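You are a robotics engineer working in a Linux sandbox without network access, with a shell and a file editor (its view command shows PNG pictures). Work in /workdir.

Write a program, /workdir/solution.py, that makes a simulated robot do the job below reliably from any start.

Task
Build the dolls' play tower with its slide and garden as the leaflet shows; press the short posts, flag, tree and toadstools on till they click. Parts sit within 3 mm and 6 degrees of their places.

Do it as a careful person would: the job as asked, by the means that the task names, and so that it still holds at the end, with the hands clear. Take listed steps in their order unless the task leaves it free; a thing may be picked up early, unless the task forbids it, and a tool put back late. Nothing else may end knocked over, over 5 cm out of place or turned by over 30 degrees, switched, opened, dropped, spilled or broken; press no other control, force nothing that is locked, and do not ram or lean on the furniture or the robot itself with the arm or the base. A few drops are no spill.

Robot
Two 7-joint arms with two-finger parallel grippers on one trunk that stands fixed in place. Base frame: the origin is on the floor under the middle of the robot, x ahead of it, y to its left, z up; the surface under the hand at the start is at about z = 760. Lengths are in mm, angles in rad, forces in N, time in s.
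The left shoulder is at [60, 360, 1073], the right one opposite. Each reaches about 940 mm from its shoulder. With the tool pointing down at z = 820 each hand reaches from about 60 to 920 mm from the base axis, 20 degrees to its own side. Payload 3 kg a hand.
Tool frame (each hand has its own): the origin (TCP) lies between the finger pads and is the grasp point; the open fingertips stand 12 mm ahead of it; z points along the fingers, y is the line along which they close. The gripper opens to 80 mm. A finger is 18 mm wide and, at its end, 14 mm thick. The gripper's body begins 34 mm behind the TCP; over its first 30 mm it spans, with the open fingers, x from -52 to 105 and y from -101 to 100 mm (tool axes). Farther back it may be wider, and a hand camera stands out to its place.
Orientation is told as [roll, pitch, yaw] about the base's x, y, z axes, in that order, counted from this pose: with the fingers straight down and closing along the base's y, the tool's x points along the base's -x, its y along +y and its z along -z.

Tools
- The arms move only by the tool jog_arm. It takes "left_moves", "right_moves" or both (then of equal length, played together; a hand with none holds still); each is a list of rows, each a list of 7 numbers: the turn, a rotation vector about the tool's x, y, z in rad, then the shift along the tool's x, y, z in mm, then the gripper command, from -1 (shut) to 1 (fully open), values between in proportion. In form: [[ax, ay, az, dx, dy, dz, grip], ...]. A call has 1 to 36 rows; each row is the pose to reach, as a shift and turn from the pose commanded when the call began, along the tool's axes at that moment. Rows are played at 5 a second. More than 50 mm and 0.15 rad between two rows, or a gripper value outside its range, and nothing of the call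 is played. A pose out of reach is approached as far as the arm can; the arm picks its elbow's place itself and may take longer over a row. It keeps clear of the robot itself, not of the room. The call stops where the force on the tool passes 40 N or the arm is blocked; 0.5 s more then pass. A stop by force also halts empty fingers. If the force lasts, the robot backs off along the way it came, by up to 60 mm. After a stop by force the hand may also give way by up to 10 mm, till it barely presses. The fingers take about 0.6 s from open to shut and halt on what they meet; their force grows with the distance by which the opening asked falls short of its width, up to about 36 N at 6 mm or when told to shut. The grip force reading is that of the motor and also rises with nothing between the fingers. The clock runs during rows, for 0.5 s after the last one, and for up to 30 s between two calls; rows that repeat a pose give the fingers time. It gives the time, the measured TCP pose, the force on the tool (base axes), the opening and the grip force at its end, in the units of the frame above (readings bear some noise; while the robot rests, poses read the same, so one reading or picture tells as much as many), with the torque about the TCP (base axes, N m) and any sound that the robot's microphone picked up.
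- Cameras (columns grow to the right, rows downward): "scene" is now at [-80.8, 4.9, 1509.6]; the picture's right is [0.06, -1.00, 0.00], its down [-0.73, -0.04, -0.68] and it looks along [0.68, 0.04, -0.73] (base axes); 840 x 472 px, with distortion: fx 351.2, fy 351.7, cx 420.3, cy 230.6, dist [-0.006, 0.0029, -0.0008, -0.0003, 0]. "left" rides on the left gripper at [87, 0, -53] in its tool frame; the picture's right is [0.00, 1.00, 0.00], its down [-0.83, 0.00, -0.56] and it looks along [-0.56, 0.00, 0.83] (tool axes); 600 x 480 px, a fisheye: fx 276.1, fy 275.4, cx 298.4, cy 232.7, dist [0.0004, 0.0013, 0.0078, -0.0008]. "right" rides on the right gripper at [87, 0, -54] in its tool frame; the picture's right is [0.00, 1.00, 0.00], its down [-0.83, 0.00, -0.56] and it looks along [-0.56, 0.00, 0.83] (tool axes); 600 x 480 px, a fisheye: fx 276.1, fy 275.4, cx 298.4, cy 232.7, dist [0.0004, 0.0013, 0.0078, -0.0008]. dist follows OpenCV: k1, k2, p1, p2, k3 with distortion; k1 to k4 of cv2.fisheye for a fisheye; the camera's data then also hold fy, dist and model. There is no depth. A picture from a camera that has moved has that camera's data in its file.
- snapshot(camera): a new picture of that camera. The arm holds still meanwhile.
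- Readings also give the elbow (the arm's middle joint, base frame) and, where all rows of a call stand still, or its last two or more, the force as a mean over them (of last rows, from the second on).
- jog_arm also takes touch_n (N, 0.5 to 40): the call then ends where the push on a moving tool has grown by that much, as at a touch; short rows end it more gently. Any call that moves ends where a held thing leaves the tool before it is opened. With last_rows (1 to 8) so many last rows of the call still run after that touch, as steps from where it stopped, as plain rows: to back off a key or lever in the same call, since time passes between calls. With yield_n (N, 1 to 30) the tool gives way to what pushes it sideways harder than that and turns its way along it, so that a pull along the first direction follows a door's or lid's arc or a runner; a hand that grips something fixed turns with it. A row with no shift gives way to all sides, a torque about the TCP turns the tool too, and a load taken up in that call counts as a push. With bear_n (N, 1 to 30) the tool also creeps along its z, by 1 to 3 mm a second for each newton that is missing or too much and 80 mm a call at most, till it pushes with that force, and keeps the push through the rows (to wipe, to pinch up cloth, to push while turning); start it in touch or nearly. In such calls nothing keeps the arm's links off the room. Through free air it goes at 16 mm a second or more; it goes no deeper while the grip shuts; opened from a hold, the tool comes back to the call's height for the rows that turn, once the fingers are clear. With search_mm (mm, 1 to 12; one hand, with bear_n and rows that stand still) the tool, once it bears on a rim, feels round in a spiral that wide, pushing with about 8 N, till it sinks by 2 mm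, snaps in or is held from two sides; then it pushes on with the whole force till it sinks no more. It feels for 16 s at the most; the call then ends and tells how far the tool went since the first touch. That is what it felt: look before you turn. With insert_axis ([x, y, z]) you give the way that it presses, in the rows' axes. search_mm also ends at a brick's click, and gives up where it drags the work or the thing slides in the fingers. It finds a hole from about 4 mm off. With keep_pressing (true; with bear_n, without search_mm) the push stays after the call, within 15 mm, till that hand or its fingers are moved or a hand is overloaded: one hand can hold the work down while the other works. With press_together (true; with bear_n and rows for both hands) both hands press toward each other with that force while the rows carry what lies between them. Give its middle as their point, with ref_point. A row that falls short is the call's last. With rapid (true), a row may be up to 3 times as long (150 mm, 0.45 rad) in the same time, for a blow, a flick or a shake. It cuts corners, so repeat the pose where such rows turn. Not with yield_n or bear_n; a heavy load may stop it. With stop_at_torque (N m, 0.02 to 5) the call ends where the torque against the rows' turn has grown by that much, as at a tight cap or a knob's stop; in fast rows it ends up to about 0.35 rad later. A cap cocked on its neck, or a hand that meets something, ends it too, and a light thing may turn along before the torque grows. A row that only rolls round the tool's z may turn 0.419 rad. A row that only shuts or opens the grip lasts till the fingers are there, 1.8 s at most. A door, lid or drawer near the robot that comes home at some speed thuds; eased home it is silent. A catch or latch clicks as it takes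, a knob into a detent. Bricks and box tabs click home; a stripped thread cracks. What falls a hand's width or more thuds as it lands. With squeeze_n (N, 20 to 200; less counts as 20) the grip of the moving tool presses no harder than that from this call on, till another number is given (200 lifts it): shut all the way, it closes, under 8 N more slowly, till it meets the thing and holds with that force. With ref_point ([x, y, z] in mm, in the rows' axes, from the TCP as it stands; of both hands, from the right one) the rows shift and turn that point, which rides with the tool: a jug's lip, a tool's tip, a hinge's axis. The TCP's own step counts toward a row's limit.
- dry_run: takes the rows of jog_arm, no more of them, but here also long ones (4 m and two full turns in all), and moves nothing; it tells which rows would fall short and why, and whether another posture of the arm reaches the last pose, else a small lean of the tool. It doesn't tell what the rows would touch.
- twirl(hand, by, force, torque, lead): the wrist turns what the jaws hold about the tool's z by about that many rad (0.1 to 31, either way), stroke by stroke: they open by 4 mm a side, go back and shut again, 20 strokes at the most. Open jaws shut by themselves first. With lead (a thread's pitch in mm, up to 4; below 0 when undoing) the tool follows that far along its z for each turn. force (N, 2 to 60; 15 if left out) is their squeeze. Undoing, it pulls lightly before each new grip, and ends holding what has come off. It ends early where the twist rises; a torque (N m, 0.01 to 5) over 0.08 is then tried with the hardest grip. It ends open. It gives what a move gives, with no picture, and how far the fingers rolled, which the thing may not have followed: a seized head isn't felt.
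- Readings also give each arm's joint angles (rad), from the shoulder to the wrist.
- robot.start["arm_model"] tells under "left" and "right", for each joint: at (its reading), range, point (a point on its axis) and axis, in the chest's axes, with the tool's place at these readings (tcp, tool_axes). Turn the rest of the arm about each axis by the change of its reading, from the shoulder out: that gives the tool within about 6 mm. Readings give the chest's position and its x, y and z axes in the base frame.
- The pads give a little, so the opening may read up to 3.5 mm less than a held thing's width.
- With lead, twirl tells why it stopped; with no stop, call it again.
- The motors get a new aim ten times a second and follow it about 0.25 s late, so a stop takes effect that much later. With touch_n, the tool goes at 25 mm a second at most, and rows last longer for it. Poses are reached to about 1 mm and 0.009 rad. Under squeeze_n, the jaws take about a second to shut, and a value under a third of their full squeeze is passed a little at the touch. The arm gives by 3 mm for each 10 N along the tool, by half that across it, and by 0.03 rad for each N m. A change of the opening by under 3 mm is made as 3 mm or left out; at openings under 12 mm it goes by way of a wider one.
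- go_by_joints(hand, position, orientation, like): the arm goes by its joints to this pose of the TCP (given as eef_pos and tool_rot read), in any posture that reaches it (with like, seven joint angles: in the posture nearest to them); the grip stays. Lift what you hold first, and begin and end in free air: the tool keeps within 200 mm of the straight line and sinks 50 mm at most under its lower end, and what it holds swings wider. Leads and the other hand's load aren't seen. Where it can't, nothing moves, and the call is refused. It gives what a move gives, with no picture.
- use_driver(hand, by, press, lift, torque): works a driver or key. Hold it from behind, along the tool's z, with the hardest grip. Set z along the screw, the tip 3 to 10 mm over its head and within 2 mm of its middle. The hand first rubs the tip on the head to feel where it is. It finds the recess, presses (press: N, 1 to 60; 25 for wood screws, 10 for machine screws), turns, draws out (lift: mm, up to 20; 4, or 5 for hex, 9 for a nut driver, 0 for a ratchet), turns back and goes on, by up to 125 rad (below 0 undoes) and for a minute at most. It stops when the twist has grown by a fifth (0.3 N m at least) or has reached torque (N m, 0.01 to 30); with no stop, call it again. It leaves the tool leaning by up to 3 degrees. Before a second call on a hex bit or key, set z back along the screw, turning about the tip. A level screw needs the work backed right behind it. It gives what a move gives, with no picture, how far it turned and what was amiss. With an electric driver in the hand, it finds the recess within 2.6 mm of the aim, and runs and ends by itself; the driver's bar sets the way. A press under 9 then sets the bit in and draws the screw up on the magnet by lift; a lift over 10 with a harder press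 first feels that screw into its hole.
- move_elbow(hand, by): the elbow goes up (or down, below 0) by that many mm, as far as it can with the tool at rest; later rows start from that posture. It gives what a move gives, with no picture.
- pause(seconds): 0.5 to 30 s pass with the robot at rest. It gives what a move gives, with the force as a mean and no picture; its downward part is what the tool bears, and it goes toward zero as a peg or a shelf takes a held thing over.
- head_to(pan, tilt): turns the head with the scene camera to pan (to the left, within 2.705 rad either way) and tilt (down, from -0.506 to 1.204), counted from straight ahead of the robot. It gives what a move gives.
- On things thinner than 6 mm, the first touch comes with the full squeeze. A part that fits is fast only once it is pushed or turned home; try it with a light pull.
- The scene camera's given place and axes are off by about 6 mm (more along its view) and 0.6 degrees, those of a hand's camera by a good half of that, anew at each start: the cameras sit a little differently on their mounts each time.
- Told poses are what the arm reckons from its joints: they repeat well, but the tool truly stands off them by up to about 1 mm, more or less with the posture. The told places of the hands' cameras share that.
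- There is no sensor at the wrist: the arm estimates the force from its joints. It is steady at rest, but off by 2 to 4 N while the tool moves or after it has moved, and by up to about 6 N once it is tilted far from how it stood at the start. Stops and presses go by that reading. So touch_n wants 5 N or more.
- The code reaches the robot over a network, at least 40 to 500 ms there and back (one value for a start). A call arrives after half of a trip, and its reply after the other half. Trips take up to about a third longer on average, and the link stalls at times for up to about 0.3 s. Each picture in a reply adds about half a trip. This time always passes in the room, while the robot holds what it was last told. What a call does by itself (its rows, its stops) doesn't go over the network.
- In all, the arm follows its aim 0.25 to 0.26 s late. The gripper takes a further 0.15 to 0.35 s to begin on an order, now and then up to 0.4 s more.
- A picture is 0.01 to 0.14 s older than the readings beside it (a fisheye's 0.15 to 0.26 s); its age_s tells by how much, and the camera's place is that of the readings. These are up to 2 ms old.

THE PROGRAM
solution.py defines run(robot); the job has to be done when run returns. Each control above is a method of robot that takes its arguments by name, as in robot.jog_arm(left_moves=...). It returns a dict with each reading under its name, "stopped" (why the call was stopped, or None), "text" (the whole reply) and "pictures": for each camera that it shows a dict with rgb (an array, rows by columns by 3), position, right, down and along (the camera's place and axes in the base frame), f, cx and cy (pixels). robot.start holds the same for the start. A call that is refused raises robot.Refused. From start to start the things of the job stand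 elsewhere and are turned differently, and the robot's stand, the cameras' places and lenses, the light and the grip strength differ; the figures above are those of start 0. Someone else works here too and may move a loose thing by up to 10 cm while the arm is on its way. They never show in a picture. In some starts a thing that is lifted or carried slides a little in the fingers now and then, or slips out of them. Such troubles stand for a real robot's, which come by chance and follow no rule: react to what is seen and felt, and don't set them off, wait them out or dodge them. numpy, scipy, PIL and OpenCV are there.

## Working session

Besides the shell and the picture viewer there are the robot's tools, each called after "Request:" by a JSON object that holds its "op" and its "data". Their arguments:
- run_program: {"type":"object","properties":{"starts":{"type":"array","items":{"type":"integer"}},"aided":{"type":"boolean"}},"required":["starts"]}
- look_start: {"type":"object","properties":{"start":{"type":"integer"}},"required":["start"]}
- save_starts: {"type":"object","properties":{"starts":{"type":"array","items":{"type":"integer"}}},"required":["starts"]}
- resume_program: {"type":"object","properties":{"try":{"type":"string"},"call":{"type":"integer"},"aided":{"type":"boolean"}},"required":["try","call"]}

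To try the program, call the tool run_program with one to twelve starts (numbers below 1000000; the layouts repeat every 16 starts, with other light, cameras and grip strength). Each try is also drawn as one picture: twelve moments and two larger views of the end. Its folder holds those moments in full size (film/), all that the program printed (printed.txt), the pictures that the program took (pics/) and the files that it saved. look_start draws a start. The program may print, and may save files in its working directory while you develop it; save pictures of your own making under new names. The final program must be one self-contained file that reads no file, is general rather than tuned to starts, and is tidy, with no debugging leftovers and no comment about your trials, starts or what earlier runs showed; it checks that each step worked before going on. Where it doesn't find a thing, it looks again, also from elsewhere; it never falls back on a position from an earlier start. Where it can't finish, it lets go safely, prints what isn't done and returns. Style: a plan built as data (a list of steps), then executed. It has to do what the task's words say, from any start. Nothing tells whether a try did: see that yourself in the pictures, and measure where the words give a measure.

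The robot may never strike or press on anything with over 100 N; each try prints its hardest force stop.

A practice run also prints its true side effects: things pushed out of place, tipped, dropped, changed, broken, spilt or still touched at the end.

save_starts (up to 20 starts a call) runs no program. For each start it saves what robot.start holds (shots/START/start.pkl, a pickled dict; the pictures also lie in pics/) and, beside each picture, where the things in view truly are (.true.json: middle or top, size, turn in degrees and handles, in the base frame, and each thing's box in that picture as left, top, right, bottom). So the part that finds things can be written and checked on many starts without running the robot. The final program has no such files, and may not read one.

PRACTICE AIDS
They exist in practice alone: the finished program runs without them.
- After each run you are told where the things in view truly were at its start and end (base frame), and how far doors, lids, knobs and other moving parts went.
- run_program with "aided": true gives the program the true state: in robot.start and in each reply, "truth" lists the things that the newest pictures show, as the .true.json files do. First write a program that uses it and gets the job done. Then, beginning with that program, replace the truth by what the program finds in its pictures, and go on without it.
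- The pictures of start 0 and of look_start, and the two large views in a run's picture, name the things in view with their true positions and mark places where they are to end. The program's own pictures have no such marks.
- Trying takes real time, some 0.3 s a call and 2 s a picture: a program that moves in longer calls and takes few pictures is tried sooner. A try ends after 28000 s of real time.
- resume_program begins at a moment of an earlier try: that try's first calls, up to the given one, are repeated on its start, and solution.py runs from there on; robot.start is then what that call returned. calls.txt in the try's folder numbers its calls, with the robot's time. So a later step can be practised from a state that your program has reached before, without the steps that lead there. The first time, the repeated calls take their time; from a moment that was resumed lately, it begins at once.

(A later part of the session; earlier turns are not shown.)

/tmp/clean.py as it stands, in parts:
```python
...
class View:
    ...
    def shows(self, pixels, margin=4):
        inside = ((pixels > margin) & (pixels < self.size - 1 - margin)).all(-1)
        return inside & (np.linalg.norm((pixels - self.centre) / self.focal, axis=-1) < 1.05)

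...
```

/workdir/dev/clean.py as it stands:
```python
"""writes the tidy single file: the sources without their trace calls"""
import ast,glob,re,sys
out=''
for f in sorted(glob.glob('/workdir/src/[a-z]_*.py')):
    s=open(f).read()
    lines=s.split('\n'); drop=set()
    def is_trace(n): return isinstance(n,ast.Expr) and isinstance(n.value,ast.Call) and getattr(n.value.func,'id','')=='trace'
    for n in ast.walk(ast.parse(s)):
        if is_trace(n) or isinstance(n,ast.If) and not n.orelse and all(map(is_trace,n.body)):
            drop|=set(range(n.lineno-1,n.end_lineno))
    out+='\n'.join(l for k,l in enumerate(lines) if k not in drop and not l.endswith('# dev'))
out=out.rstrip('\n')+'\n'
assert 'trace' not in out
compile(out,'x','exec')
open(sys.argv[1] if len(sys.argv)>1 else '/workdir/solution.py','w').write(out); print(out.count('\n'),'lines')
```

```bash
cd /workdir && echo '{}' > dev/cfg.json && python dev/clean.py && python dev/unused.py; wc -l solution.py src/*; sed -n 135,165p src/b_models.py; cat src/f_planner.py
```

```text
2611 lines
139
  2611 solution.py
   218 src/a_geometry.py
   223 src/b_models.py
   351 src/c_vision.py
   259 src/d_arm.py
   430 src/e_table.py
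   303 src/f_planner.py
   232 src/g_survey.py
   415 src/h_hands.py
   217 src/i_builder.py
  5259 total
    [turned([(3.7, 0), (5, 1.3), (5, 11.2)]), turned([(9.5, 11.2), (7.5, 17.5)]), turned([(7.5, 17.5), (7, 51)]),
     turned([(7, 51), (7.6, 57)]), turned([(3.9, 57), (3.9, 64.7), (3, 65.7)])],
    0, [Pinch((0, 0, 42), 15, backs=(3, 10.5))] + [Pinch((0, 0, z), 14.5, backs=(8, 10.5), cost=1, tilts=FALLEN) for z in (48, 28)],
    holder=SOCKET, raised=1, head=(65.7, 0))

CROWN = Kind(
    "crown", "leaf", [turned([(12, 10), (20, 13.8), (22.6, 17), (23.1, 30.8), (19.5, 36.9), (10.2, 46.4)]), rod(8.4, 0, 10)],
    0, [Pinch((0, 0, 24), 45.5, backs=(3, 7, 9))], head=(46.2, 0))

CAP, STEM = turned([(15, 14.3), (15, 21), (11, 25), (7.1, 27.9)]), rod(9, 0, 14.3)
TOADSTOOL = Kind(
    "toadstool", "red", [CAP], 0, [Pinch((0, 0, 18), 29.5, backs=(3, 7, 9))],
    body=[CAP, STEM], screen=Shape([STEM], 3), head=(27.9, 0))

# The flag is best held with its pennant toward the hand's camera, where a small turn shows.
FLAG = Kind(
    "flag", "red", [turned([(7.6, 0), (7.6, 13.7), (2, 16)]), rod(2, 16, 40.2), panel([(0, 24.3), (21.6, 32), (0, 40)], (-1, 1))],
    1, [Pinch((0, 0, 9), 15.4, yaws=yaws, backs=(6, 8, 10.5), cost=cost)
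        for yaws, cost in (((165, 195), 0), ((150, 210), 0.3), ((15, -15, 30, -30), 1.5))]
    + [Pinch((0, 0, 7), 15.2, yaws=(*range(45, 136, 15), *range(225, 316, 15)), backs=(9, 11.5), cost=3, tilts=FALLEN)],
    holder=PIN, rolls=True, head=(16, 7))

LADDER = Kind(
    "ladder", "teal",
    both_sides([(-23.6, 0), (11, 0), (11, 78.5), (1, 78.5), (-23.6, 8)], 21.3, 24)
    + [box((x, x + 11), (-22, 22), (z - 1.25, z + 1.25)) for x, z in ((-18.6, 16.4), (-12.7, 32.9), (-7, 49.4))]
    + [box((8.5, 27.3), (-24, 24), (65.8, 68.2)), box((20.4, 25), (-14, 14), (58.5, 65.8))],
    1, [Pinch((-2, 0, 58), 48, yaws=(0, 180), backs=(3, 8)), Pinch((-5, 0, 48), 48, yaws=(0, 180), backs=(3, 8), cost=0.5)]
    + [Pinch((-1, y, 42), 24, yaws=(90, 270), backs=(2, 6), cost=3, tilts=FALLEN) for y in (-22.6, 22.6)])
LADDER_TAB = 22.7

# ---------------------------------------------------------------------------
# Choosing grips and ways
# ---------------------------------------------------------------------------

# The least gap that each of the hand's boxes keeps from other things.
BOX_GAPS = np.array([1.5, 2, 2, 3, 4, 4, 5, 5, 6, 8], np.float32)
# By how much those gaps may be cut where there is no other way.
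SQUEEZE = 1.3
FOREARM_RADIUS = 70.0
GREATEST_LEAN = 74 * DEG
TILTS = [0] + [sign * tilt for tilt in [*range(8, 57, 8), *range(60, 73, 4), 80, 90, *range(100, 175, 8)] for sign in (1, -1)] + [180]
# How far back along its fingers the hand stops to look before it takes a part and after it has let go.
STAND_OFF = shift(z=-45)
# How far a part rises plumb once it is free of what held it.
LIFT = 14.0
# By how much a part may lean more or less than planned when it is let go.
TOPPLE_MARGIN = 7 * DEG
# The cost from which a move is awkward, and that from which it is not made.
AWKWARD_COST, WORST_COST = 35.0, 60.0


def box_gaps(boxes, points):
    """The distance from each box, mirrored in y, to the nearest of the points."""
    points = points[(points[:, 2] < 45) & (np.abs(points[:, :2]) < 145).all(1)]
    x, y, z = points[:, 0], np.abs(points[:, 1]), points[:, 2]
    squares = sum(np.maximum(np.maximum(boxes[:, 0, k, None] - along, along - boxes[:, 1, k, None]), 0) ** 2
                  for k, along in enumerate((x, y, z)))
    return np.sqrt(squares.min(1, initial=900))


def in_frame(pose, points):
    return (points - pose[:3, 3].astype(np.float32)) @ pose[:3, :3].astype(np.float32)


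def taper(points):
    """By how much more than 2 mm the points between the pads are wider with either edge of the pads than without it."""
    return max(np.ptp(points[:, 1]) - min(np.ptp(points[side * points[:, 0] < 5, 1]) for side in (1, -1)) - 2, 0)


@cache
def swept_boxes(opening, closing=0.0):
    """The hand's boxes with all the room that they pass through on the way in, and as each finger closes by so much."""
    boxes = hand_boxes(opening).copy()
    boxes[:, 0, 2] = -400
    boxes[:3, 0, 1] -= closing
    return boxes


@cache
def hand_corners(opening):
    corners = np.array([box(*corners.T) for corners in hand_boxes(opening)])
    return np.concatenate([corners, corners * [1, -1, 1]], axis=1)


@dataclass(eq=False)
class Grip:
    pinch: Pinch
    frame: np.ndarray         # at the pinch, with y from pad to pad, in the part's frame
    tool: np.ndarray          # in the part's frame
    opening: float
    cost: float


@cache
def grips(kind):
    """The ways in which the hand fits round a kind of part, simplest first."""
    found = []
    for pinch in kind.pinches:
        for yaw in pinch.yaws:
            for tilt in [tilt for tilt in TILTS if pinch.tilts[0] <= abs(tilt) <= pinch.tilts[1]]:
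                for rank, back in enumerate(pinch.backs):
                    frame = shift(*pinch.point) @ turn(z=yaw * DEG)
                    tool = frame @ turn(y=tilt * DEG) @ FINGERS_DOWN @ shift(-pinch.corner * np.sign(tilt), 0, -back)
                    cost = pinch.cost + 0.6 * rank + min((tilt / 25) ** 2, 2 + abs(tilt) / 20)
                    grip = Grip(pinch, frame, tool, max(pinch.width + 11, 15.0), cost)
                    points = in_frame(tool, kind.solid.surface.astype(np.float32))
                    if (box_gaps(swept_boxes(grip.opening), points).min() > 1
                            and box_gaps(hand_boxes(pinch.width + 1)[1:], points).min() > 0.5):
                        found.append(grip)
    return sorted(found, key=lambda grip: grip.cost)


def presses(kind):
    """The ways in which the fingertips can stand just over a kind of part to press on it."""
    height, opening = kind.head
    pinch = Pinch((0, 0, height), opening)
    frames = [shift(z=height + 5) @ turn(z=yaw) for yaw in (0, math.pi)]
    return [Grip(pinch, frame, frame @ turn(y=tilt * DEG) @ FINGERS_DOWN @ shift(z=-12), opening, (tilt / 8) ** 2)
            for frame in frames for tilt in TILTS[:7]]


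@dataclass
class Reach:
    """One hand's way to hold a part where it lies, or where it is to lie."""
    arm: Arm
    grip: Grip
    part: np.ndarray
    tool: np.ndarray
    cost: float


@dataclass
class Move:
    """A part's way from where it lies to its seat, or to where it is set aside."""
    part: Thing
    take: Reach
    put: Reach
    cost: float
    travel: float             # how deep the part goes into what takes it
    step: Step = None


class Planner:
    """Judges poses and ways of the hands among the things on the table, leaving out those that are handled."""

    def __init__(self, table, *handled, ahead=()):
        self.table = table
        self.points = table.obstacles(handled, ahead)
        self.crops, self.known = {}, {}

    def near(self, pose):
        """The obstacles and the clutter that a hand at about this pose could touch."""
        cell = tuple((pose[:3, 3] / 20).round())
        if cell not in self.crops:
            middle = np.array(cell) * 20
            self.crops[cell] = [points[(np.linalg.norm(points[:, :2] - middle[:2], axis=1) < 300) & (points[:, 2] > middle[2] - 90)]
                                for points in (self.points, self.table.clutter)]
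        return self.crops[cell]

    def room(self, arm, pose, opening, swept=False):
        """By how much the hand and forearm stay clear of the kit and the surface, and of the clutter."""
        boxes = swept_boxes(opening, 4.0) if swept else hand_boxes(opening)
        corners = apply(pose, hand_corners(opening))
        above = (corners[..., 2] - self.table.floor(corners)).min(1) - BOX_GAPS
        if above.min() < -SQUEEZE:
            return float(above.min()), 0.0
        forearm = arm.forearm(pose).astype(np.float32)
        rooms = []
        for points in self.near(pose):
            high = points[points[:, 2] > forearm[:, 2].min() - FOREARM_RADIUS - 25]
            to_forearm = np.linalg.norm(high[:, None] - forearm, axis=2).min(initial=forearm[:, 2].min() - self.table.height - 30)
            rooms.append(min((box_gaps(boxes, in_frame(pose, points)) - BOX_GAPS).min(), to_forearm - FOREARM_RADIUS))
        return float(min(rooms[0], above[2:].min(), above[:2].min() if above[:2].min() < 0 else math.inf)), float(rooms[1])

    def overhang(self, pose, opening):
        """How far the hand stands out low over the part of the table where other things are."""
        corners = apply(pose, hand_corners(opening)).reshape(-1, 3)
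        lowness = np.clip((self.table.height + 270 - corners[:, 2]) / 120, 0, 1)
        return float(max((self.table.beyond_work(corners) * lowness).max(), 0))

    def strain(self, arm, pose, opening, lift, bound):
        """How awkward a pose is from which the hand rises straight by lift; infinite if that is over bound."""
        raised = shift(z=lift) @ pose
        if not all(map(arm.reaches, (pose, raised, pose @ STAND_OFF))):
            return math.inf
        spin = arm.spin(pose)
        cost = ((max(abs(arm.stretch(raised) - 490) - 160, 0) / 40) ** 2 + 0.05 * abs(spin)
                + 3 * max(1 - min(spin - SPIN_RANGE[0], SPIN_RANGE[1] - spin) / 0.4, 0) ** 2
                + (max(self.overhang(pose, opening) - 20, 0) / 45) ** 2 + (max(-pose[2, 0] - 0.55, 0) / 0.07) ** 2
                + (max(ARM_GAP + 70 - arm.gap_to_other(pose), 0) / 35) ** 2
                + sum(3.0 for bad in arm.failures if distance(pose, bad) < 15 and angle_between(pose, bad) < 0.2))
        for at in (pose, raised):
            if cost >= bound:
                return math.inf
            room, to_clutter = self.room(arm, at, opening, swept=True)
            if room < -SQUEEZE:
                return math.inf
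            cost += 0.5 * (max(7 - room, 0) / 4) ** 2 + 12 * max(-room, 0) + (max(12 - to_clutter, 0) / 4) ** 2
        return cost if cost < bound else math.inf

    def reach(self, arm, grip, kind, pose, lift, bound=WORST_COST, taking=False):
        """The least awkward way to hold a part at a pose with this grip, or None."""
        key = arm, grip, pose.tobytes(), lift
        best, tried = self.known.get(key, (None, 0.0))
        if not best and tried < bound:
            tried, cant = bound, grip.pinch.cant * DEG * taking
            if not kind.folds and lean(pose) > 0.1:
                pose = pose @ turn(z=math.atan2(pose[2, 1], pose[2, 0]))
            for askew in (0, cant, -cant) if cant else (0,):
                for alike in [alike for alike in kind.turns if (pose @ alike @ grip.tool)[2, 2] < -math.cos(GREATEST_LEAN)]:
                    tool, extra = pose @ alike @ grip.tool @ turn(x=askew), 3.0 * (askew != 0)
                    cost = extra + self.strain(arm, tool, grip.opening, lift, (best.cost if best else bound) - extra)
                    if cost < math.inf:
                        best = Reach(arm, grip, pose @ alike, tool, cost)
            self.known[key] = best, tried
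        return best if best and best.cost < bound else None

    def transfer(self, arms, part, target, travel, bound):
        """The best move under a bound of cost that brings a part to a pose in one grip, or None."""
        best, lift = None, self.table.depth(part) + LIFT
        for grip in grips(part.kind):
            for arm in arms:
                take = self.reach(arm, grip, part.kind, part.pose, lift, bound - grip.cost, taking=True)
                put = take and self.reach(arm, grip, part.kind, target, travel + LIFT, bound - grip.cost - take.cost)
                if put:
                    best = Move(part, take, put, grip.cost + take.cost + put.cost, travel)
                    bound = best.cost
        return best

    def lay_outs(self, arms, part):
        """Yields moves that lay a part on the bare table, first those after which it rests most nearly upright."""
        kind, options = part.kind, {}
        for grip in grips(kind):
            for arm in arms:
                take = self.reach(arm, grip, kind, part.pose, self.table.depth(part) + LIFT, taking=True)
                for tilt in np.arange(-32, 66, 4) * DEG if take else []:
                    attitude = turn(y=-tilt) @ FINGERS_DOWN @ inverse(grip.tool)
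                    options.setdefault(tuple(attitude[2, :3].round(2)), []).append((take, attitude))
        ranked = []
        for alike in options.values():
            leans = [lean(kind.toppled(turn(y=off) @ alike[0][1])) for off in (-TOPPLE_MARGIN, TOPPLE_MARGIN)]
            fall = abs(lean(alike[0][1]) - max(leans))
            ranked += [(take.cost + take.grip.cost + 12 * max(leans) + 6 * fall, take, attitude) for take, attitude in alike]
        for merit, take, attitude in sorted(ranked, key=lambda option: option[0]):
            arm, grip, moves = take.arm, take.grip, []
            for cost, spot in self.table.free_spots(part)[:4]:
                for yaw in np.arange(8) * math.pi / 4:
                    pose = shift(*spot) @ turn(z=yaw) @ kind.grounded(attitude)
                    strain = self.strain(arm, pose @ grip.tool, grip.opening, LIFT, 12)
                    if strain < math.inf:
                        moves.append(Move(part, take, Reach(arm, grip, pose, pose @ grip.tool, strain), merit + cost + strain, 0.0))
            yield from sorted(moves, key=lambda move: move.cost)[:4]

    def grab(self, arms, part):
        """A way to get any portion of a part between the pads, so that it is drawn into line as they shut, or None."""
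        points = apply(part.pose, part.kind.solid.surface).astype(np.float32)
        low, high, centre = points.min(0), points.max(0), points.mean(0)
        step, options = max(part.kind.solid.radius / 5, 7), []
        levels = {max(low[2] + 2, high[2] - depth) for depth in (36, 20, 8)}
        for yaw, tilt, level in product(np.arange(0, 360, 15) * DEG, np.array([-26, 0, 18, 32, 44]) * DEG, levels):
            attitude = turn(z=yaw) @ turn(y=-tilt) @ FINGERS_DOWN
            height = level - apply(attitude, hand_corners(0)[0])[:, 2].min()
            for x, y in product(*(np.arange(low[k] - 28, high[k] + 29, step) for k in (0, 1))):
                tool = shift(x, y, height) @ attitude
                local = in_frame(tool, points)
                across = local[(np.abs(local[:, 0]) < 9) & (np.abs(local[:, 2] - 2.5) < 9.5)]
                for opening in (30.0, 55.0, FULL_OPENING):
                    between = across[np.abs(across[:, 1]) < opening / 2]
                    if (len(between) > 15 and (np.ptp(between[:, :2], axis=0) > (10, 3)).all()
                            and box_gaps(swept_boxes(opening), local).min() > 2.5):
                        middle = between.mean(0)
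                        cost = (np.ptp(between[:, 1]) / 8 + abs(middle[0]) / 2 + abs(middle[1]) / 6 + max(middle[2] - 4, 0) / 2
                                + np.linalg.norm(apply(tool, middle) - centre) / 15 + 3 * taper(between))
                        options.append((cost, tool, opening))
                        break
        best, bound = None, 40.0
        for (cost, tool, opening), arm in product(sorted(options, key=lambda option: option[0]), arms):
            strain = self.strain(arm, tool, opening, LIFT, bound - cost) if cost < bound else math.inf
            if strain < math.inf and all(self.room(arm, tool, shut)[0] > 0 for shut in range(0, int(opening), 20)):
                held = inverse(part.pose) @ tool
                best, bound = Reach(arm, Grip(None, held, held, opening, cost), part.pose, tool, strain), cost + strain
        return best

    @cached_property
    def tree(self):
        return cKDTree(np.vstack([self.points, self.table.clutter]))

    def least_room(self, arm, poses, opening, load):
        """The least room along the poses for the hand and for its load, given as points in the tool's frame."""
        least = math.inf
        for pose in poses:
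            least = min(least, *self.room(arm, pose, opening))
            if load is not None:
                points = apply(pose, load)
                least = min(least, self.tree.query(points, distance_upper_bound=30)[0].min() - 2,
                            (points[:, 2] - self.table.floor(points)).min())
        return least

    def way_up(self, arm, pose, height, opening, load=None):
        """Waypoints from a pose up to a height, plumb or back along the fingers."""
        rise = max(height - pose[2, 3], 0)
        ways = []
        for direction in (UP, -pose[:3, 2])[::1 if load is not None else -1]:
            poses = [shift(*direction * part / direction[2]) @ pose for part in np.linspace(0, rise, int(rise / 12) + 2)]
            way = [within for within in poses if arm.reaches(within)][-1:] + [arm.drawn_in(poses[-1])] * (not arm.reaches(poses[-1]))
            room = self.least_room(arm, arm.through([pose] + way, 12)[1:], opening, load) - 50 * (not arm.reaches(way[-1]))
            ways.append((room, way))
            if room > 3:
                break
        return max(ways, key=lambda pair: pair[0])[1]

    def way_out(self, arm, pose, rise, opening, load=None):
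        """Waypoints from a pose up by rise or more, to where there is room all round."""
        for height in pose[2, 3] + rise + np.arange(0, 76, 15):
            way = self.way_up(arm, pose, height, opening, load)
            if self.least_room(arm, way[-1:], opening, load) > 10:
                break
        return way

    def route(self, arm, goal, opening, load=None):
        """Waypoints up from where the hand is, across and down to the goal."""
        lowest = max(arm.pose[2, 3], goal[2, 3])
        for height in np.arange(lowest, max(lowest + 1, self.table.height + 480), 20):
            up, down = (self.way_up(arm, end, height, opening, load) for end in (arm.pose, goal))
            corners = [up[-1], arm.drawn_in(up[-1]), arm.drawn_in(down[-1]), down[-1]]
            across = arm.through(corners, 25)
            overhangs = [self.overhang(pose, opening) for pose in across]
            if (max(overhangs) < max(overhangs[0], overhangs[-1], 25) + 10 and all(map(arm.reaches, across[1:]))
                    and all(self.least_room(arm, [pose], opening, load) > 16 for pose in across)):
                return up + corners[1:3] + down[::-1] + [goal]
        raise Trouble("there is no free way for the hand")
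```

```bash
cd /workdir && cat src/i_builder.py; cat dev/tflag11.py
```

```text
# ---------------------------------------------------------------------------
# Carrying out the plan
# ---------------------------------------------------------------------------

DETOUR_COST = 3.5
ATTEMPTS = 16
REPAIRS = 2
OVERVIEWS = [(0, -10, 260), (75, 0, 260), (-85, 0, 260), (-170, 5, 260)]


class Stuck(Exception):
    """The job cannot go on."""


class Builder(Handler):
    """Chooses the moves for each step and sees them through."""

    def loose(self, kind=None):
        return [part for part in self.table.parts if not (part.step or part.lost) and kind in (None, part.kind)]

    def in_the_way(self, step):
        return [part for part in self.others() if part in self.loose() and self.table.blocks(part, step)]

    def next_step(self, kind):
        return next(step for step in self.open_steps() if step.kind is kind)

    def open_steps(self):
        return [step for step in PLAN if not any(part.step is step for part in self.table.parts)]

    def set_aside(self, part, bound, away_from=None):
        """The best move that stands a part where it can be taken to its seat later, or None."""
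        table, best, steps, step = self.table, None, self.open_steps(), self.next_step(part.kind)
        now, later = Planner(table, part), Planner(table, part, ahead=steps[:steps.index(step)])
        for cost, stand, depth in table.stands(part):
            if distance(stand, part.pose) < 15 or (away_from is not None and distance(stand, away_from) < 140):
                continue
            move = now.transfer(self.arms, part, stand, depth, bound - cost)
            onward = move and later.transfer(self.arms, Thing(part.kind, stand), table.seat(step), step.travel,
                                             bound - cost - move.cost)
            if onward:
                best = move
                best.cost = bound = cost + move.cost + onward.cost
        return best

    def forward(self, part, step, bound):
        """The best move that brings a part to its seat, or else to a stand on the way there, or None."""
        move = Planner(self.table, part).transfer(self.arms, part, self.table.seat(step), step.travel, bound)
        if move:
            move.step, bound = step, move.cost
        return bound > DETOUR_COST and self.set_aside(part, bound - DETOUR_COST) or move

    def make_way(self, part, step, bound):
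        """The best move that sets aside another part which is in the way of this one, alone or with a second, or None."""
        best, seat = None, self.table.seat(step)
        near = [other for other in self.loose()
                if other is not part and min(distance(other.pose, part.pose), distance(other.pose, seat)) < 140]
        aside = cache(lambda other: self.set_aside(other, bound, part.pose))
        for extra, size in ((0, 1), (3 * DETOUR_COST, 2)):
            for group in combinations(near, size):
                freed = Planner(self.table, part, *group).transfer(self.arms, part, seat, step.travel, bound - extra)
                if freed and all(map(aside, group)):
                    moves = sorted(map(aside, group), key=lambda move: move.cost)
                    cost = extra + freed.cost + sum(move.cost for move in moves)
                    if cost < bound:
                        best, bound = replace(moves[0], cost=cost), cost
        return best

    def lay_out(self, part, step):
        """The move that lays a part in the open, righted as far as may be and so that it can be taken on, or None."""
        planner = Planner(self.table, part)
        moves = list(islice(planner.lay_outs(self.arms, part), 8))
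        for move in moves:
            if self.forward(Thing(part.kind, self.table.settled(part.kind, move.put.part)), step, AWKWARD_COST):
                return move
        if moves:
            return moves[0]
        take = planner.grab(self.arms, part)
        if take:
            return Move(part, take, None, take.cost, 0.0)
        gaps = {other: part.kind.solid.gap(apply(inverse(part.pose) @ other.pose, other.kind.solid.surface)).min()
                for other in self.loose() if other is not part}
        neighbours = sorted((other for other in gaps if gaps[other] < 60), key=gaps.get)
        return next(filter(None, (self.set_aside(other, WORST_COST, part.pose) for other in neighbours)), None)

    def next_move(self, step):
        """The move that does the step, or one that leads up to it."""
        best, bound, parts = None, WORST_COST, self.in_the_way(step)
        for part in parts:
            if len(parts) > 1 or part.kind is not step.kind:
                move = self.set_aside(part, AWKWARD_COST, self.table.seat(step)) or self.lay_out(part, self.next_step(part.kind))
                if move:
                    return move
        parts = [part for part in parts if part.kind is step.kind] or self.loose(step.kind)
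        for plan, extra in ((self.forward, 0), (self.make_way, DETOUR_COST)):
            for part in parts:
                move = bound > extra and plan(part, step, bound - extra)
                if move:
                    best, bound = move, move.cost + (0 if move.step else DETOUR_COST)
        for part in parts:
            if bound > AWKWARD_COST and (not best or lean(part.pose) > 0.1 and not part.laid_out):
                best = self.lay_out(part, step) or best
        if not best:
            for part in parts:
                part.lost = True
            raise Trouble("no hand can bring the part to its place")
        return best

    def onward_move(self, step):
        """The move that brings the held part to its seat or else aside, in the grip that it has now, or None."""
        table, hold = self.table, self.hold
        part, best, bound = hold.part, None, WORST_COST
        goals = [(DETOUR_COST + 6 + cost, stand, depth, None) for cost, stand, depth in table.stands(part) if hold.setbacks < HOPELESS]
        if part.kind is step.kind and hold.setbacks < HOPELESS - 1 and not self.in_the_way(step):
            goals.insert(0, (0.0, table.seat(step), step.travel, step))
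        planner, grip = Planner(table, part), replace(hold.grip, tool=inverse(hold.inside))
        for cost, goal, travel, its_step in goals:
            put = planner.reach(hold.arm, grip, part.kind, goal, travel + LIFT, bound - cost)
            if put:
                bound = cost + put.cost
                best = Move(part, None, put, bound, travel, its_step)
        return best

    def find_lost(self, kind):
        """Looks once for each thing that has gone missing, and again for those that are needed now."""
        for thing in sorted(self.table.things, key=lambda thing: (thing.kind is not PLATE, thing.kind is not kind)):
            needed = thing.kind is PLATE or (thing.kind is kind and not self.loose(kind))
            while thing.lost and (thing.kind is PLATE or not self.hold) and thing.searches < (2 if needed else 1):
                self.find(thing)
        if self.table.plate.lost or not (self.hold or self.loose(kind)):
            raise Stuck(f"the {PLATE.name if self.table.plate.lost else kind.name} is not to be found")

    def advance(self, step):
        """Does the next thing that the step needs."""
        self.find_lost(step.kind)
        seated = [part for part in self.loose(step.kind) if self.table.sits(part, step)]
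        if self.hold:
            move = self.onward_move(step)
            trace("=>", move and move.step and move.step.name, move and round(move.cost, 1))
            self.place(move) if move else self.lay_down()
        elif not seated:
            move = self.next_move(step)
            trace("==", move.part.kind.name, move.step and move.step.name, move.take.arm.name, round(math.acos(-move.take.tool[2, 2]) / DEG), move.put and round(math.acos(-move.put.tool[2, 2]) / DEG), move.put and move.take.grip.pinch.point, round(move.cost, 1))
            self.pick(move.part, move.take) if move.put else self.snatch(move.part, move.take)
            self.lift()
            self.place(move) if move.put else self.lay_down()
        else:
            part = seated[0]
            for _ in range(2):
                if step.clicks and not part.clicked:
                    self.press_home(part, step)
            part.step, part.pose = step, aligned(part.kind, self.table.seat(step), part.pose)
        self.aim = None

    def carry_out(self, step):
        for _ in range(ATTEMPTS):
            if step not in self.open_steps():
                return
            try:
                self.advance(step)
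            except Trouble as trouble:
                print(f"{step.name}: {trouble}")
                trace("TROUBLE", trouble)
                with suppress(Trouble):
                    self.recover(trouble)
        if step in self.open_steps():
            raise Stuck(f"{step.name} did not work")

    def inspect(self):
        """Looks at the tower from all round and opens again the steps whose parts show out of place."""
        table = self.table
        middle = table.plate.middle + 70 * UP
        arm = self.nearest_arm(middle)
        views = self.look_round(arm, middle, OVERVIEWS)
        built = [part for part in table.parts if part.step]
        covered = [SANDPIT] + [part.step.host for part in built]
        with suppress(Changed):
            for part, sits in self.verdicts(views, [(part, part.step) for part in built if part.kind not in covered]).items():
                if not sits:
                    with suppress(Trouble):
                        self.check_seat(part, part.step, arm, views)

    def build(self):
        """Carries out the plan, going back to any step that an inspection opens again and that is still within reach."""
        for count, step in enumerate(PLAN, 1):
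            self.carry_out(step)
            for _ in range(REPAIRS * step.inspected):
                self.inspect()
                undone = [step for step in self.open_steps()
                          if step in PLAN[:count] and not (step.kind is RAILING and self.table.roofed)]
                if not undone:
                    break
                for again in undone:
                    self.carry_out(again)

    def finish(self):
        """Lets go of what is held and takes the hands clear."""
        with suppress(Trouble):
            if self.hold:
                self.lay_down()
        for arm in sorted(self.arms, key=lambda arm: -abs(arm.pose[1, 3])):
            with suppress(Trouble):
                self.park(arm)


def run(robot):
    builder = Builder(robot)
    try:
        builder.prepare()
        builder.build()
    except (Trouble, Stuck) as trouble:
        print(f"Stopped: {trouble}")
    builder.finish()
    undone = [step.name for step in builder.open_steps()]
    built = [part for part in builder.table.parts if part.step]
    undone += [f"{part.step.name} (no click)" for part in built if part.step.clicks and not part.clicked]
    undone += [f"{part.step.name} (sits turned)" for part in built if part.askew]
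    print(f"Not done: {', '.join(undone)}" if undone else "The play tower is built.")
from core import *
import re,core
core.trace=lambda *a:None
step=[s for s in PLAN if s.kind is FLAG][0]
for d in sorted(glob.glob('/workdir/runs/0*_start*')):
    f=os.path.basename(d)
    if f[:3]<'030' or not os.path.exists(d+'/rec.pkl') or not os.path.exists(d+'/trace.txt'): continue
    tr=open(d+'/trace.txt').read()
    if 'placed flag' not in tr or 'state flag' not in tr: continue
    try:
        n=int(re.findall(r'\[(\d+)\] state flag',tr)[0]); was=re.findall(r'== flag.*',tr)[-1]
        b=state(f,n); t0=time.time(); m=b.next_move(step)
        print(f'{f:13}',int(f.split('start')[1])%16,was[8:],'|',m.part.kind.name,m.step and m.step.name,m.take.arm.name,tilt_of(m.take.grip),round(heading(m.take.grip.frame)/DEG),'cost',round(m.take.grip.cost,1),round(m.take.cost,1),round(m.put.cost,1),'spins',round(m.take.arm.spin(m.take.tool)/DEG),round(m.take.arm.spin(m.put.tool)/DEG),round(time.time()-t0,1),flush=True)
    except Exception as e: print(f,repr(e))
```

```bash
cd /workdir && python - <<'E'
p='src/b_models.py'
s=open(p).read()
old="# The flag is best held with its pennant toward the hand's camera, where a small turn shows."
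new="# The flag is best held with its pennant toward the hand's camera and a little to one side, where a small turn shows."
assert old in s
open(p,'w').write(s.replace(old,new))
E
python dev/clean.py && python dev/unused.py; python -c "import ast;ast.parse(open('solution.py').read())" && grep -n "trace\|# dev\|open(\|pickle" solution.py | head; cp solution.py old/clean_067.py; rm -rf old/src_067; cp -r src old/src_067; md5sum solution.py
```

```text
2611 lines
139
1f23339ca334ac98d695c5bd318db7f6  solution.py
```

Request:
{"op": "run_program", "data": {"starts": [113,157,174,117,128,130,131,140]}}

```text
start 113: the program ran to its end; ended at 1381 s after 605 calls; force stops 0; side effects: none; picture: runs/067_start113/film.png
truly, at the start (base frame, mm): tower lawn plate middle [692.0, -23.0, 770.0], turned -167.0 degrees; toy sandpit middle [757.0, -304.0, 773.0], turned -88.0 degrees; tall post middle [597.0, 305.0, 808.0], turned -91.0 degrees; tall post middle [597.0, 261.0, 808.0], turned -91.0 degrees; tall post middle [596.0, 217.0, 808.0], turned -91.0 degrees; tall post middle [596.0, 173.0, 808.0], turned -91.0 degrees; tower deck middle [685.0, 268.0, 776.0], turned -91.0 degrees; slide chute middle [846.0, -256.0, 804.0], turned -88.0 degrees; toy ladder middle [754.0, -214.0, 804.0], turned 92.0 degrees; toy railing middle [684.0, 174.0, 787.0], turned -1.0 degrees; toy railing middle [822.0, 172.0, 787.0], turned -1.0 degrees; tower roof middle [823.0, 264.0, 794.0], turned -91.0 degrees; short post middle [552.0, 306.0, 804.0], turned -91.0 degrees; short post middle [552.0, 262.0, 804.0], turned -91.0 degrees; short post middle [551.0, 218.0, 804.0], turned -91.0 degrees; short post middle [551.0, 174.0, 804.0], turned -91.0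 degrees
truly, at the end (base frame, mm): tower lawn plate middle [691.0, -27.0, 770.0], turned -166.0 degrees; toy sandpit middle [733.0, -39.0, 777.0], turned -75.0 degrees; tall post middle [704.0, -88.0, 878.0], turned -166.0 degrees; tall post middle [684.0, -10.0, 878.0], turned -166.0 degrees; tall post middle [762.0, 9.0, 878.0], turned -60.0 degrees; tall post middle [781.0, -68.0, 878.0], turned -76.0 degrees; tower deck middle [733.0, -39.0, 829.0], turned 104.0 degrees; slide chute middle [635.0, -64.0, 808.0], turned -166.0 degrees; toy ladder middle [794.0, -23.0, 808.0], turned 14.0 degrees; toy railing middle [722.0, 2.0, 847.0], turned -166.0 degrees; toy railing middle [743.0, -80.0, 847.0], turned 14.0 degrees; tower roof middle [733.0, -40.0, 944.0], turned -166.0 degrees; short post middle [704.0, -88.0, 809.0], turned -136.0 degrees; short post middle [684.0, -10.0, 809.0], turned -61.0 degrees; short post middle [781.0, -68.0, 809.0], turned -107.0 degrees; short post middle [762.0, 9.0, 809.0], turned -152.0 degrees
The play tower is built.

start 157: the program ran to its end; ended at 1294 s after 583 calls; force stops 0; side effects: none; picture: runs/067_start157/film.png
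truly, at the start (base frame, mm): tower lawn plate middle [635.0, -103.0, 770.0], turned 162.0 degrees; toy sandpit middle [715.0, -401.0, 773.0], turned -88.0 degrees; tall post middle [550.0, 204.0, 808.0], turned -90.0 degrees; tall post middle [550.0, 160.0, 808.0], turned -90.0 degrees; tall post middle [550.0, 116.0, 808.0], turned -90.0 degrees; tall post middle [550.0, 72.0, 808.0], turned -90.0 degrees; tower deck middle [638.0, 168.0, 776.0], turned -90.0 degrees; slide chute middle [803.0, -353.0, 804.0], turned -88.0 degrees; toy ladder middle [711.0, -311.0, 804.0], turned 92.0 degrees; toy railing middle [638.0, 74.0, 787.0], turned 0.0 degrees; toy railing middle [776.0, 74.0, 787.0], turned 0.0 degrees; tower roof middle [776.0, 166.0, 794.0], turned -90.0 degrees; short post middle [505.0, 204.0, 804.0], turned -90.0 degrees; short post middle [505.0, 160.0, 804.0], turned -90.0 degrees; short post middle [505.0, 116.0, 804.0], turned -90.0 degrees; short post middle [505.0, 72.0, 804.0], turned -90.0 degrees
truly, at the end (base frame, mm): tower lawn plate middle [632.0, -105.0, 770.0], turned 163.0 degrees; toy sandpit middle [661.0, -138.0, 777.0], turned 163.0 degrees; tall post middle [611.0, -163.0, 878.0], turned -168.0 degrees; tall post middle [635.0, -87.0, 878.0], turned -139.0 degrees; tall post middle [712.0, -111.0, 878.0], turned -122.0 degrees; tall post middle [688.0, -187.0, 878.0], turned -122.0 degrees; tower deck middle [662.0, -137.0, 829.0], turned 73.0 degrees; slide chute middle [565.0, -107.0, 808.0], turned 163.0 degrees; toy ladder middle [722.0, -155.0, 808.0], turned -17.0 degrees; toy railing middle [675.0, -97.0, 847.0], turned 163.0 degrees; toy railing middle [650.0, -179.0, 847.0], turned -17.0 degrees; tower roof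 middle [662.0, -138.0, 944.0], turned 163.0 degrees; short post middle [612.0, -164.0, 809.0], turned -123.0 degrees; short post middle [635.0, -87.0, 809.0], turned -92.0 degrees; short post middle [688.0, -187.0, 809.0], turned -122.0 degrees; toy flag middle [655.0, -135.0, 985.0], turned 163.0 degrees
The play tower is built.

start 174: the program ran to its end; ended at 1283 s after 586 calls; force stops 0; side effects: none; picture: runs/067_start174/film.png
truly, at the start (base frame, mm): tower lawn plate middle [672.0, 34.0, 770.0], turned -88.0 degrees; toy sandpit middle [805.0, -252.0, 773.0], turned -90.0 degrees; tall post middle [650.0, 354.0, 808.0], turned -90.0 degrees; tall post middle [650.0, 310.0, 808.0], turned -90.0 degrees; tall post middle [650.0, 266.0, 808.0], turned -90.0 degrees; tall post middle [650.0, 222.0, 808.0], turned -90.0 degrees; tower deck middle [738.0, 318.0, 776.0], turned -90.0 degrees; slide chute middle [895.0, -208.0, 804.0], turned -90.0 degrees; toy ladder middle [805.0, -162.0, 804.0], turned 90.0 degrees; toy railing middle [738.0, 224.0, 787.0], turned 0.0 degrees; toy railing middle [876.0, 224.0, 787.0], turned 0.0 degrees; tower roof middle [876.0, 316.0, 794.0], turned -90.0 degrees; short post middle [605.0, 354.0, 804.0], turned -90.0 degrees; short post middle [605.0, 310.0, 804.0], turned -90.0 degrees; short post middle [605.0, 266.0, 804.0], turned -90.0 degrees; short post middle [605.0, 222.0, 804.0], turned -90.0 degrees
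truly, at the end (base frame, mm): tower lawn plate middle [664.0, 36.0, 770.0], turned -88.0 degrees; toy sandpit middle [685.0, 74.0, 777.0], turned -89.0 degrees; tall post middle [726.0, 36.0, 878.0], turned -163.0 degrees; tall post middle [647.0, 33.0, 878.0], turned -74.0 degrees; tall post middle [724.0, 116.0, 878.0], turned -73.0 degrees; tall post middle [643.0, 113.0, 878.0], turned -73.0 degrees; tower deck middle [685.0, 74.0, 829.0], turned 92.0 degrees; slide chute middle [689.0, -27.0, 808.0], turned -88.0 degrees; toy ladder middle [683.0, 137.0, 808.0], turned 92.0 degrees; toy railing middle [727.0, 75.0, 847.0], turned 92.0 degrees; toy railing middle [642.0, 73.0, 847.0], turned 92.0 degrees; tower roof middle [685.0, 75.0, 944.0], turned -88.0 degrees; short post middle [724.0, 116.0, 809.0], turned -89.0 degrees; short post middle [726.0, 36.0, 809.0], turned -58.0 degrees; short post middle [646.0, 33.0, 809.0], turned -163.0 degrees; short post middle [644.0, 113.0, 809.0], turned -148.0 degrees
short post 2: not where it was: railing
Not done: railing 2

start 117: the program ran to its end; ended at 1728 s after 654 calls; force stops 0; side effects: none; picture: runs/067_start117/film.png
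truly, at the start (base frame, mm): tower lawn plate middle [630.0, -26.0, 770.0], turned 2.0 degrees; toy sandpit middle [819.0, -310.0, 773.0], turned -84.0 degrees; tall post middle [651.0, 247.0, 808.0], turned -89.0 degrees; tall post middle [652.0, 203.0, 808.0], turned -89.0 degrees; tall post middle [653.0, 159.0, 808.0], turned -89.0 degrees; tall post middle [653.0, 115.0, 808.0], turned -89.0 degrees; tower deck middle [740.0, 213.0, 776.0], turned -89.0 degrees; slide chute middle [903.0, -256.0, 804.0], turned -84.0 degrees; toy ladder middle [809.0, -220.0, 804.0], turned 96.0 degrees; toy railing middle [741.0, 119.0, 787.0], turned 1.0 degrees; toy railing middle [879.0, 121.0, 787.0], turned 1.0 degrees; tower roof middle [878.0, 213.0, 794.0], turned -89.0 degrees; short post middle [606.0, 246.0, 804.0], turned -89.0 degrees; short post middle [607.0, 202.0, 804.0], turned -89.0 degrees; short post middle [608.0, 158.0, 804.0], turned -89.0 degrees; short post middle [608.0, 114.0, 804.0], turned -89.0 degrees
truly, at the end (base frame, mm): tower lawn plate middle [627.0, -28.0, 770.0], turned 3.0 degrees; toy sandpit middle [589.0, -8.0, 777.0], turned 3.0 degrees; tall post middle [626.0, 34.0, 878.0], turned -176.0 degrees; tall post middle [546.0, 30.0, 878.0], turned -87.0 degrees; tall post middle [550.0, -50.0, 878.0], turned -87.0 degrees; tall post middle [630.0, -46.0, 878.0], turned -159.0 degrees; tower deck middle [588.0, -8.0, 829.0], turned 3.0 degrees; slide chute middle [690.0, -3.0, 808.0], turned 2.0 degrees; toy ladder middle [525.0, -11.0, 808.0], turned -177.0 degrees; toy railing middle [591.0, -50.0, 847.0], turned -177.0 degrees; toy railing middle [586.0, 35.0, 847.0], turned -177.0 degrees; tower roof middle [588.0, -8.0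, 944.0], turned -87.0 degrees; short post middle [630.0, -46.0, 809.0], turned -116.0 degrees; short post middle [546.0, 30.0, 809.0], turned -70.0 degrees; short post middle [550.0, -50.0, 809.0], turned -160.0 degrees; toy flag middle [595.0, -7.0, 985.0], turned 3.0 degrees
sandpit: not where it was: sandpit
ladder: stopped in row 5 (left hand): the held thing left the tool; the commanded pose is now the measured one
The play tower is built.

start 128: the program ran to its end; ended at 1446 s after 612 calls; force stops 0; side effects: none; picture: runs/067_start128/film.png
truly, at the start (base frame, mm): tower lawn plate middle [542.0, 108.0, 770.0], turned -3.0 degrees; toy sandpit middle [704.0, -189.0, 773.0], turned -91.0 degrees; tall post middle [550.0, 404.0, 808.0], turned -90.0 degrees; tall post middle [550.0, 360.0, 808.0], turned -90.0 degrees; tall post middle [550.0, 316.0, 808.0], turned -90.0 degrees; tall post middle [550.0, 272.0, 808.0], turned -90.0 degrees; tower deck middle [638.0, 368.0, 776.0], turned -90.0 degrees; slide chute middle [796.0, -147.0, 804.0], turned -91.0 degrees; toy ladder middle [707.0, -99.0, 804.0], turned 89.0 degrees; toy railing middle [638.0, 274.0, 787.0], turned 0.0 degrees; toy railing middle [776.0, 274.0, 787.0], turned 0.0 degrees; tower roof middle [776.0, 366.0, 794.0], turned -90.0 degrees; short post middle [505.0, 404.0, 804.0], turned -90.0 degrees; short post middle [505.0, 360.0, 804.0], turned -90.0 degrees; short post middle [505.0, 316.0, 804.0], turned -90.0 degrees; short post middle [505.0, 272.0, 804.0], turned -90.0 degrees
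truly, at the end (base frame, mm): tower lawn plate middle [539.0, 108.0, 770.0], turned -4.0 degrees; toy sandpit middle [502.0, 132.0, 777.0], turned -4.0 degrees; tall post middle [545.0, 170.0, 878.0], turned 160.0 degrees; tall post middle [465.0, 175.0, 878.0], turned -154.0 degrees; tall post middle [461.0, 95.0, 878.0], turned -79.0 degrees; tall post middle [540.0, 90.0, 878.0], turned -168.0 degrees; tower deck middle [503.0, 132.0, 829.0], turned 86.0 degrees; slide chute middle [604.0, 126.0, 808.0], turned -4.0 degrees; toy ladder middle [440.0, 137.0, 808.0], turned 176.0 degrees; toy railing middle [500.0, 90.0, 847.0], turned 176.0 degrees; toy railing middle [506.0, 175.0, 847.0], turned -4.0 degrees; tower roof middle [503.0, 132.0, 944.0], turned 176.0 degrees; short post middle [545.0, 170.0, 809.0], turned -123.0 degrees; short post middle [540.0, 90.0, 809.0], turned -109.0 degrees; short post middle [465.0, 175.0, 809.0], turned -79.0 degrees; short post middle [460.0, 95.0, 809.0], turned -169.0 degrees
The play tower is built.

start 130: the program ran to its end; ended at 1504 s after 604 calls; force stops 0; side effects: none; picture: runs/067_start130/film.png
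truly, at the start (base frame, mm): tower lawn plate middle [557.0, 105.0, 770.0], turned 161.0 degrees; toy sandpit middle [772.0, -177.0, 773.0], turned -87.0 degrees; tall post middle [600.0, 404.0, 808.0], turned -90.0 degrees; tall post middle [600.0, 360.0, 808.0], turned -90.0 degrees; tall post middle [600.0, 316.0, 808.0], turned -90.0 degrees; tall post middle [600.0, 272.0, 808.0], turned -90.0 degrees; tower deck middle [688.0, 368.0, 776.0], turned -90.0 degrees; slide chute middle [859.0, -128.0, 804.0], turned -87.0 degrees; toy ladder middle [767.0, -87.0, 804.0], turned 93.0 degrees; toy railing middle [688.0, 274.0, 787.0], turned 0.0 degrees; toy railing middle [826.0, 274.0, 787.0], turned 0.0 degrees; tower roof middle [826.0, 366.0, 794.0], turned -90.0 degrees; short post middle [555.0, 404.0, 804.0], turned -90.0 degrees; short post middle [555.0, 360.0, 804.0], turned -90.0 degrees; short post middle [555.0, 316.0, 804.0], turned -90.0 degrees; short post middle [555.0, 272.0, 804.0], turned -90.0 degrees
truly, at the end (base frame, mm): tower lawn plate middle [555.0, 107.0, 770.0], turned 162.0 degrees; toy sandpit middle [584.0, 75.0, 777.0], turned -18.0 degrees; tall post middle [534.0, 49.0, 878.0], turned -169.0 degrees; tall post middle [559.0, 125.0, 878.0], turned -169.0 degrees; tall post middle [635.0, 100.0, 878.0], turned -93.0 degrees; tall post middle [610.0, 24.0, 878.0], turned -79.0 degrees; tower deck middle [585.0, 74.0, 829.0], turned 72.0 degrees; slide chute middle [489.0, 107.0, 808.0], turned 161.0 degrees; toy ladder middle [644.0, 54.0, 808.0], turned -18.0 degrees; toy railing middle [599.0, 115.0, 847.0], turned 161.0 degrees; toy railing middle [571.0, 34.0, 847.0], turned -18.0 degrees; tower roof middle [584.0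, 74.0, 944.0], turned 162.0 degrees; short post middle [534.0, 49.0, 809.0], turned 101.0 degrees; short post middle [610.0, 24.0, 809.0], turned -124.0 degrees; toy flag middle [577.0, 76.0, 985.0], turned 161.0 degrees; toy tree trunk middle [484.0, 185.0, 802.0], turned -61.0 degrees
The play tower is built.

start 131: the program ran to its end; ended at 1332 s after 596 calls; force stops 0; side effects: none; picture: runs/067_start131/film.png
truly, at the start (base frame, mm): tower lawn plate middle [706.0, -9.0, 770.0], turned -24.0 degrees; toy sandpit middle [766.0, -304.0, 773.0], turned -88.0 degrees; tall post middle [621.0, 300.0, 808.0], turned -90.0 degrees; tall post middle [621.0, 256.0, 808.0], turned -90.0 degrees; tall post middle [621.0, 212.0, 808.0], turned -90.0 degrees; tall post middle [621.0, 168.0, 808.0], turned -90.0 degrees; tower deck middle [709.0, 264.0, 776.0], turned -90.0 degrees; slide chute middle [854.0, -255.0, 804.0], turned -88.0 degrees; toy ladder middle [762.0, -213.0, 804.0], turned 92.0 degrees; toy railing middle [709.0, 170.0, 787.0], turned 0.0 degrees; toy railing middle [847.0, 170.0, 787.0], turned 0.0 degrees; tower roof middle [847.0, 262.0, 794.0], turned -90.0 degrees; short post middle [576.0, 300.0, 804.0], turned -90.0 degrees; short post middle [576.0, 256.0, 804.0], turned -90.0 degrees; short post middle [576.0, 212.0, 804.0], turned -90.0 degrees; short post middle [576.0, 168.0, 804.0], turned -90.0 degrees
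truly, at the end (base frame, mm): tower lawn plate middle [705.0, -14.0, 770.0], turned -23.0 degrees; toy sandpit middle [679.0, 22.0, 777.0], turned 157.0 degrees; tall post middle [731.0, 43.0, 878.0], turned -176.0 degrees; tall post middle [699.0, -31.0, 878.0], turned 172.0 degrees; tall post middle [657.0, 74.0, 878.0], turned -50.0 degrees; tall post middle [625.0, 1.0, 878.0], turned -81.0 degrees; tower deck middle [679.0, 21.0, 829.0], turned 67.0 degrees; slide chute middle [772.0, -19.0, 808.0], turned -23.0 degrees; toy ladder middle [621.0, 47.0, 808.0], turned 157.0 degrees; toy railing middle [661.0, -18.0, 847.0], turned -23.0 degrees; toy railing middle [696.0, 60.0, 847.0], turned -23.0 degrees; tower roof middle [678.0, 22.0, 944.0], turned -114.0 degrees; short post middle [699.0, -31.0, 809.0], turned -143.0 degrees; short post middle [657.0, 74.0, 809.0], turned -83.0 degrees; short post middle [626.0, 1.0, 809.0], turned -98.0 degrees; toy flag middle [684.0, 19.0, 985.0], turned -25.0 degrees
The play tower is built.

start 140: the program ran to its end; ended at 1588 s after 618 calls; force stops 0; side effects: none; picture: runs/067_start140/film.png
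truly, at the start (base frame, mm): tower lawn plate middle [658.0, -42.0, 770.0], turned -9.0 degrees; toy sandpit middle [803.0, -325.0, 773.0], turned -91.0 degrees; tall post middle [646.0, 246.0, 808.0], turned -91.0 degrees; tall post middle [646.0, 202.0, 808.0], turned -91.0 degrees; tall post middle [645.0, 158.0, 808.0], turned -91.0 degrees; tall post middle [645.0, 114.0, 808.0], turned -91.0 degrees; tower deck middle [734.0, 209.0, 776.0], turned -91.0 degrees; slide chute middle [893.0, -282.0, 804.0], turned -91.0 degrees; toy ladder middle [804.0, -234.0, 804.0], turned 89.0 degrees; toy railing middle [733.0, 115.0, 787.0], turned -1.0 degrees; toy railing middle [871.0, 113.0, 787.0], turned -1.0 degrees; tower roof middle [872.0, 205.0, 794.0], turned -91.0 degrees; short post middle [601.0, 247.0, 804.0], turned -91.0 degrees; short post middle [601.0, 203.0, 804.0], turned -91.0 degrees; short post middle [600.0, 159.0, 804.0], turned -91.0 degrees; short post middle [600.0, 115.0, 804.0], turned -91.0 degrees
truly, at the end (base frame, mm): tower lawn plate middle [655.0, -44.0, 770.0], turned -9.0 degrees; toy sandpit middle [621.0, -16.0, 777.0], turned 82.0 degrees; tall post middle [667.0, 17.0, 878.0], turned 169.0 degrees; tall post middle [654.0, -62.0, 878.0], turned -70.0 degrees; tall post middle [575.0, -49.0, 878.0], turned -84.0 degrees; tall post middle [588.0, 30.0, 878.0], turned -66.0 degrees; tower deck middle [621.0, -16.0, 829.0], turned 81.0 degrees; slide chute middle [721.0, -31.0, 808.0], turned -9.0 degrees; toy ladder middle [559.0, -6.0, 808.0], turned 171.0 degrees; toy railing middle [615.0, -58.0, 847.0], turned 171.0 degrees; toy railing middle [628.0, 27.0, 847.0], turned -10.0 degrees; tower roof middle [621.0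, -16.0, 944.0], turned -99.0 degrees; short post middle [654.0, -62.0, 809.0], turned -24.0 degrees; short post middle [588.0, 30.0, 809.0], turned -85.0 degrees; short post middle [575.0, -49.0, 809.0], turned -69.0 degrees; toy flag middle [628.0, -17.0, 985.0], turned -8.0 degrees
trunk: the trunk does not sit in its place
The play tower is built.
```

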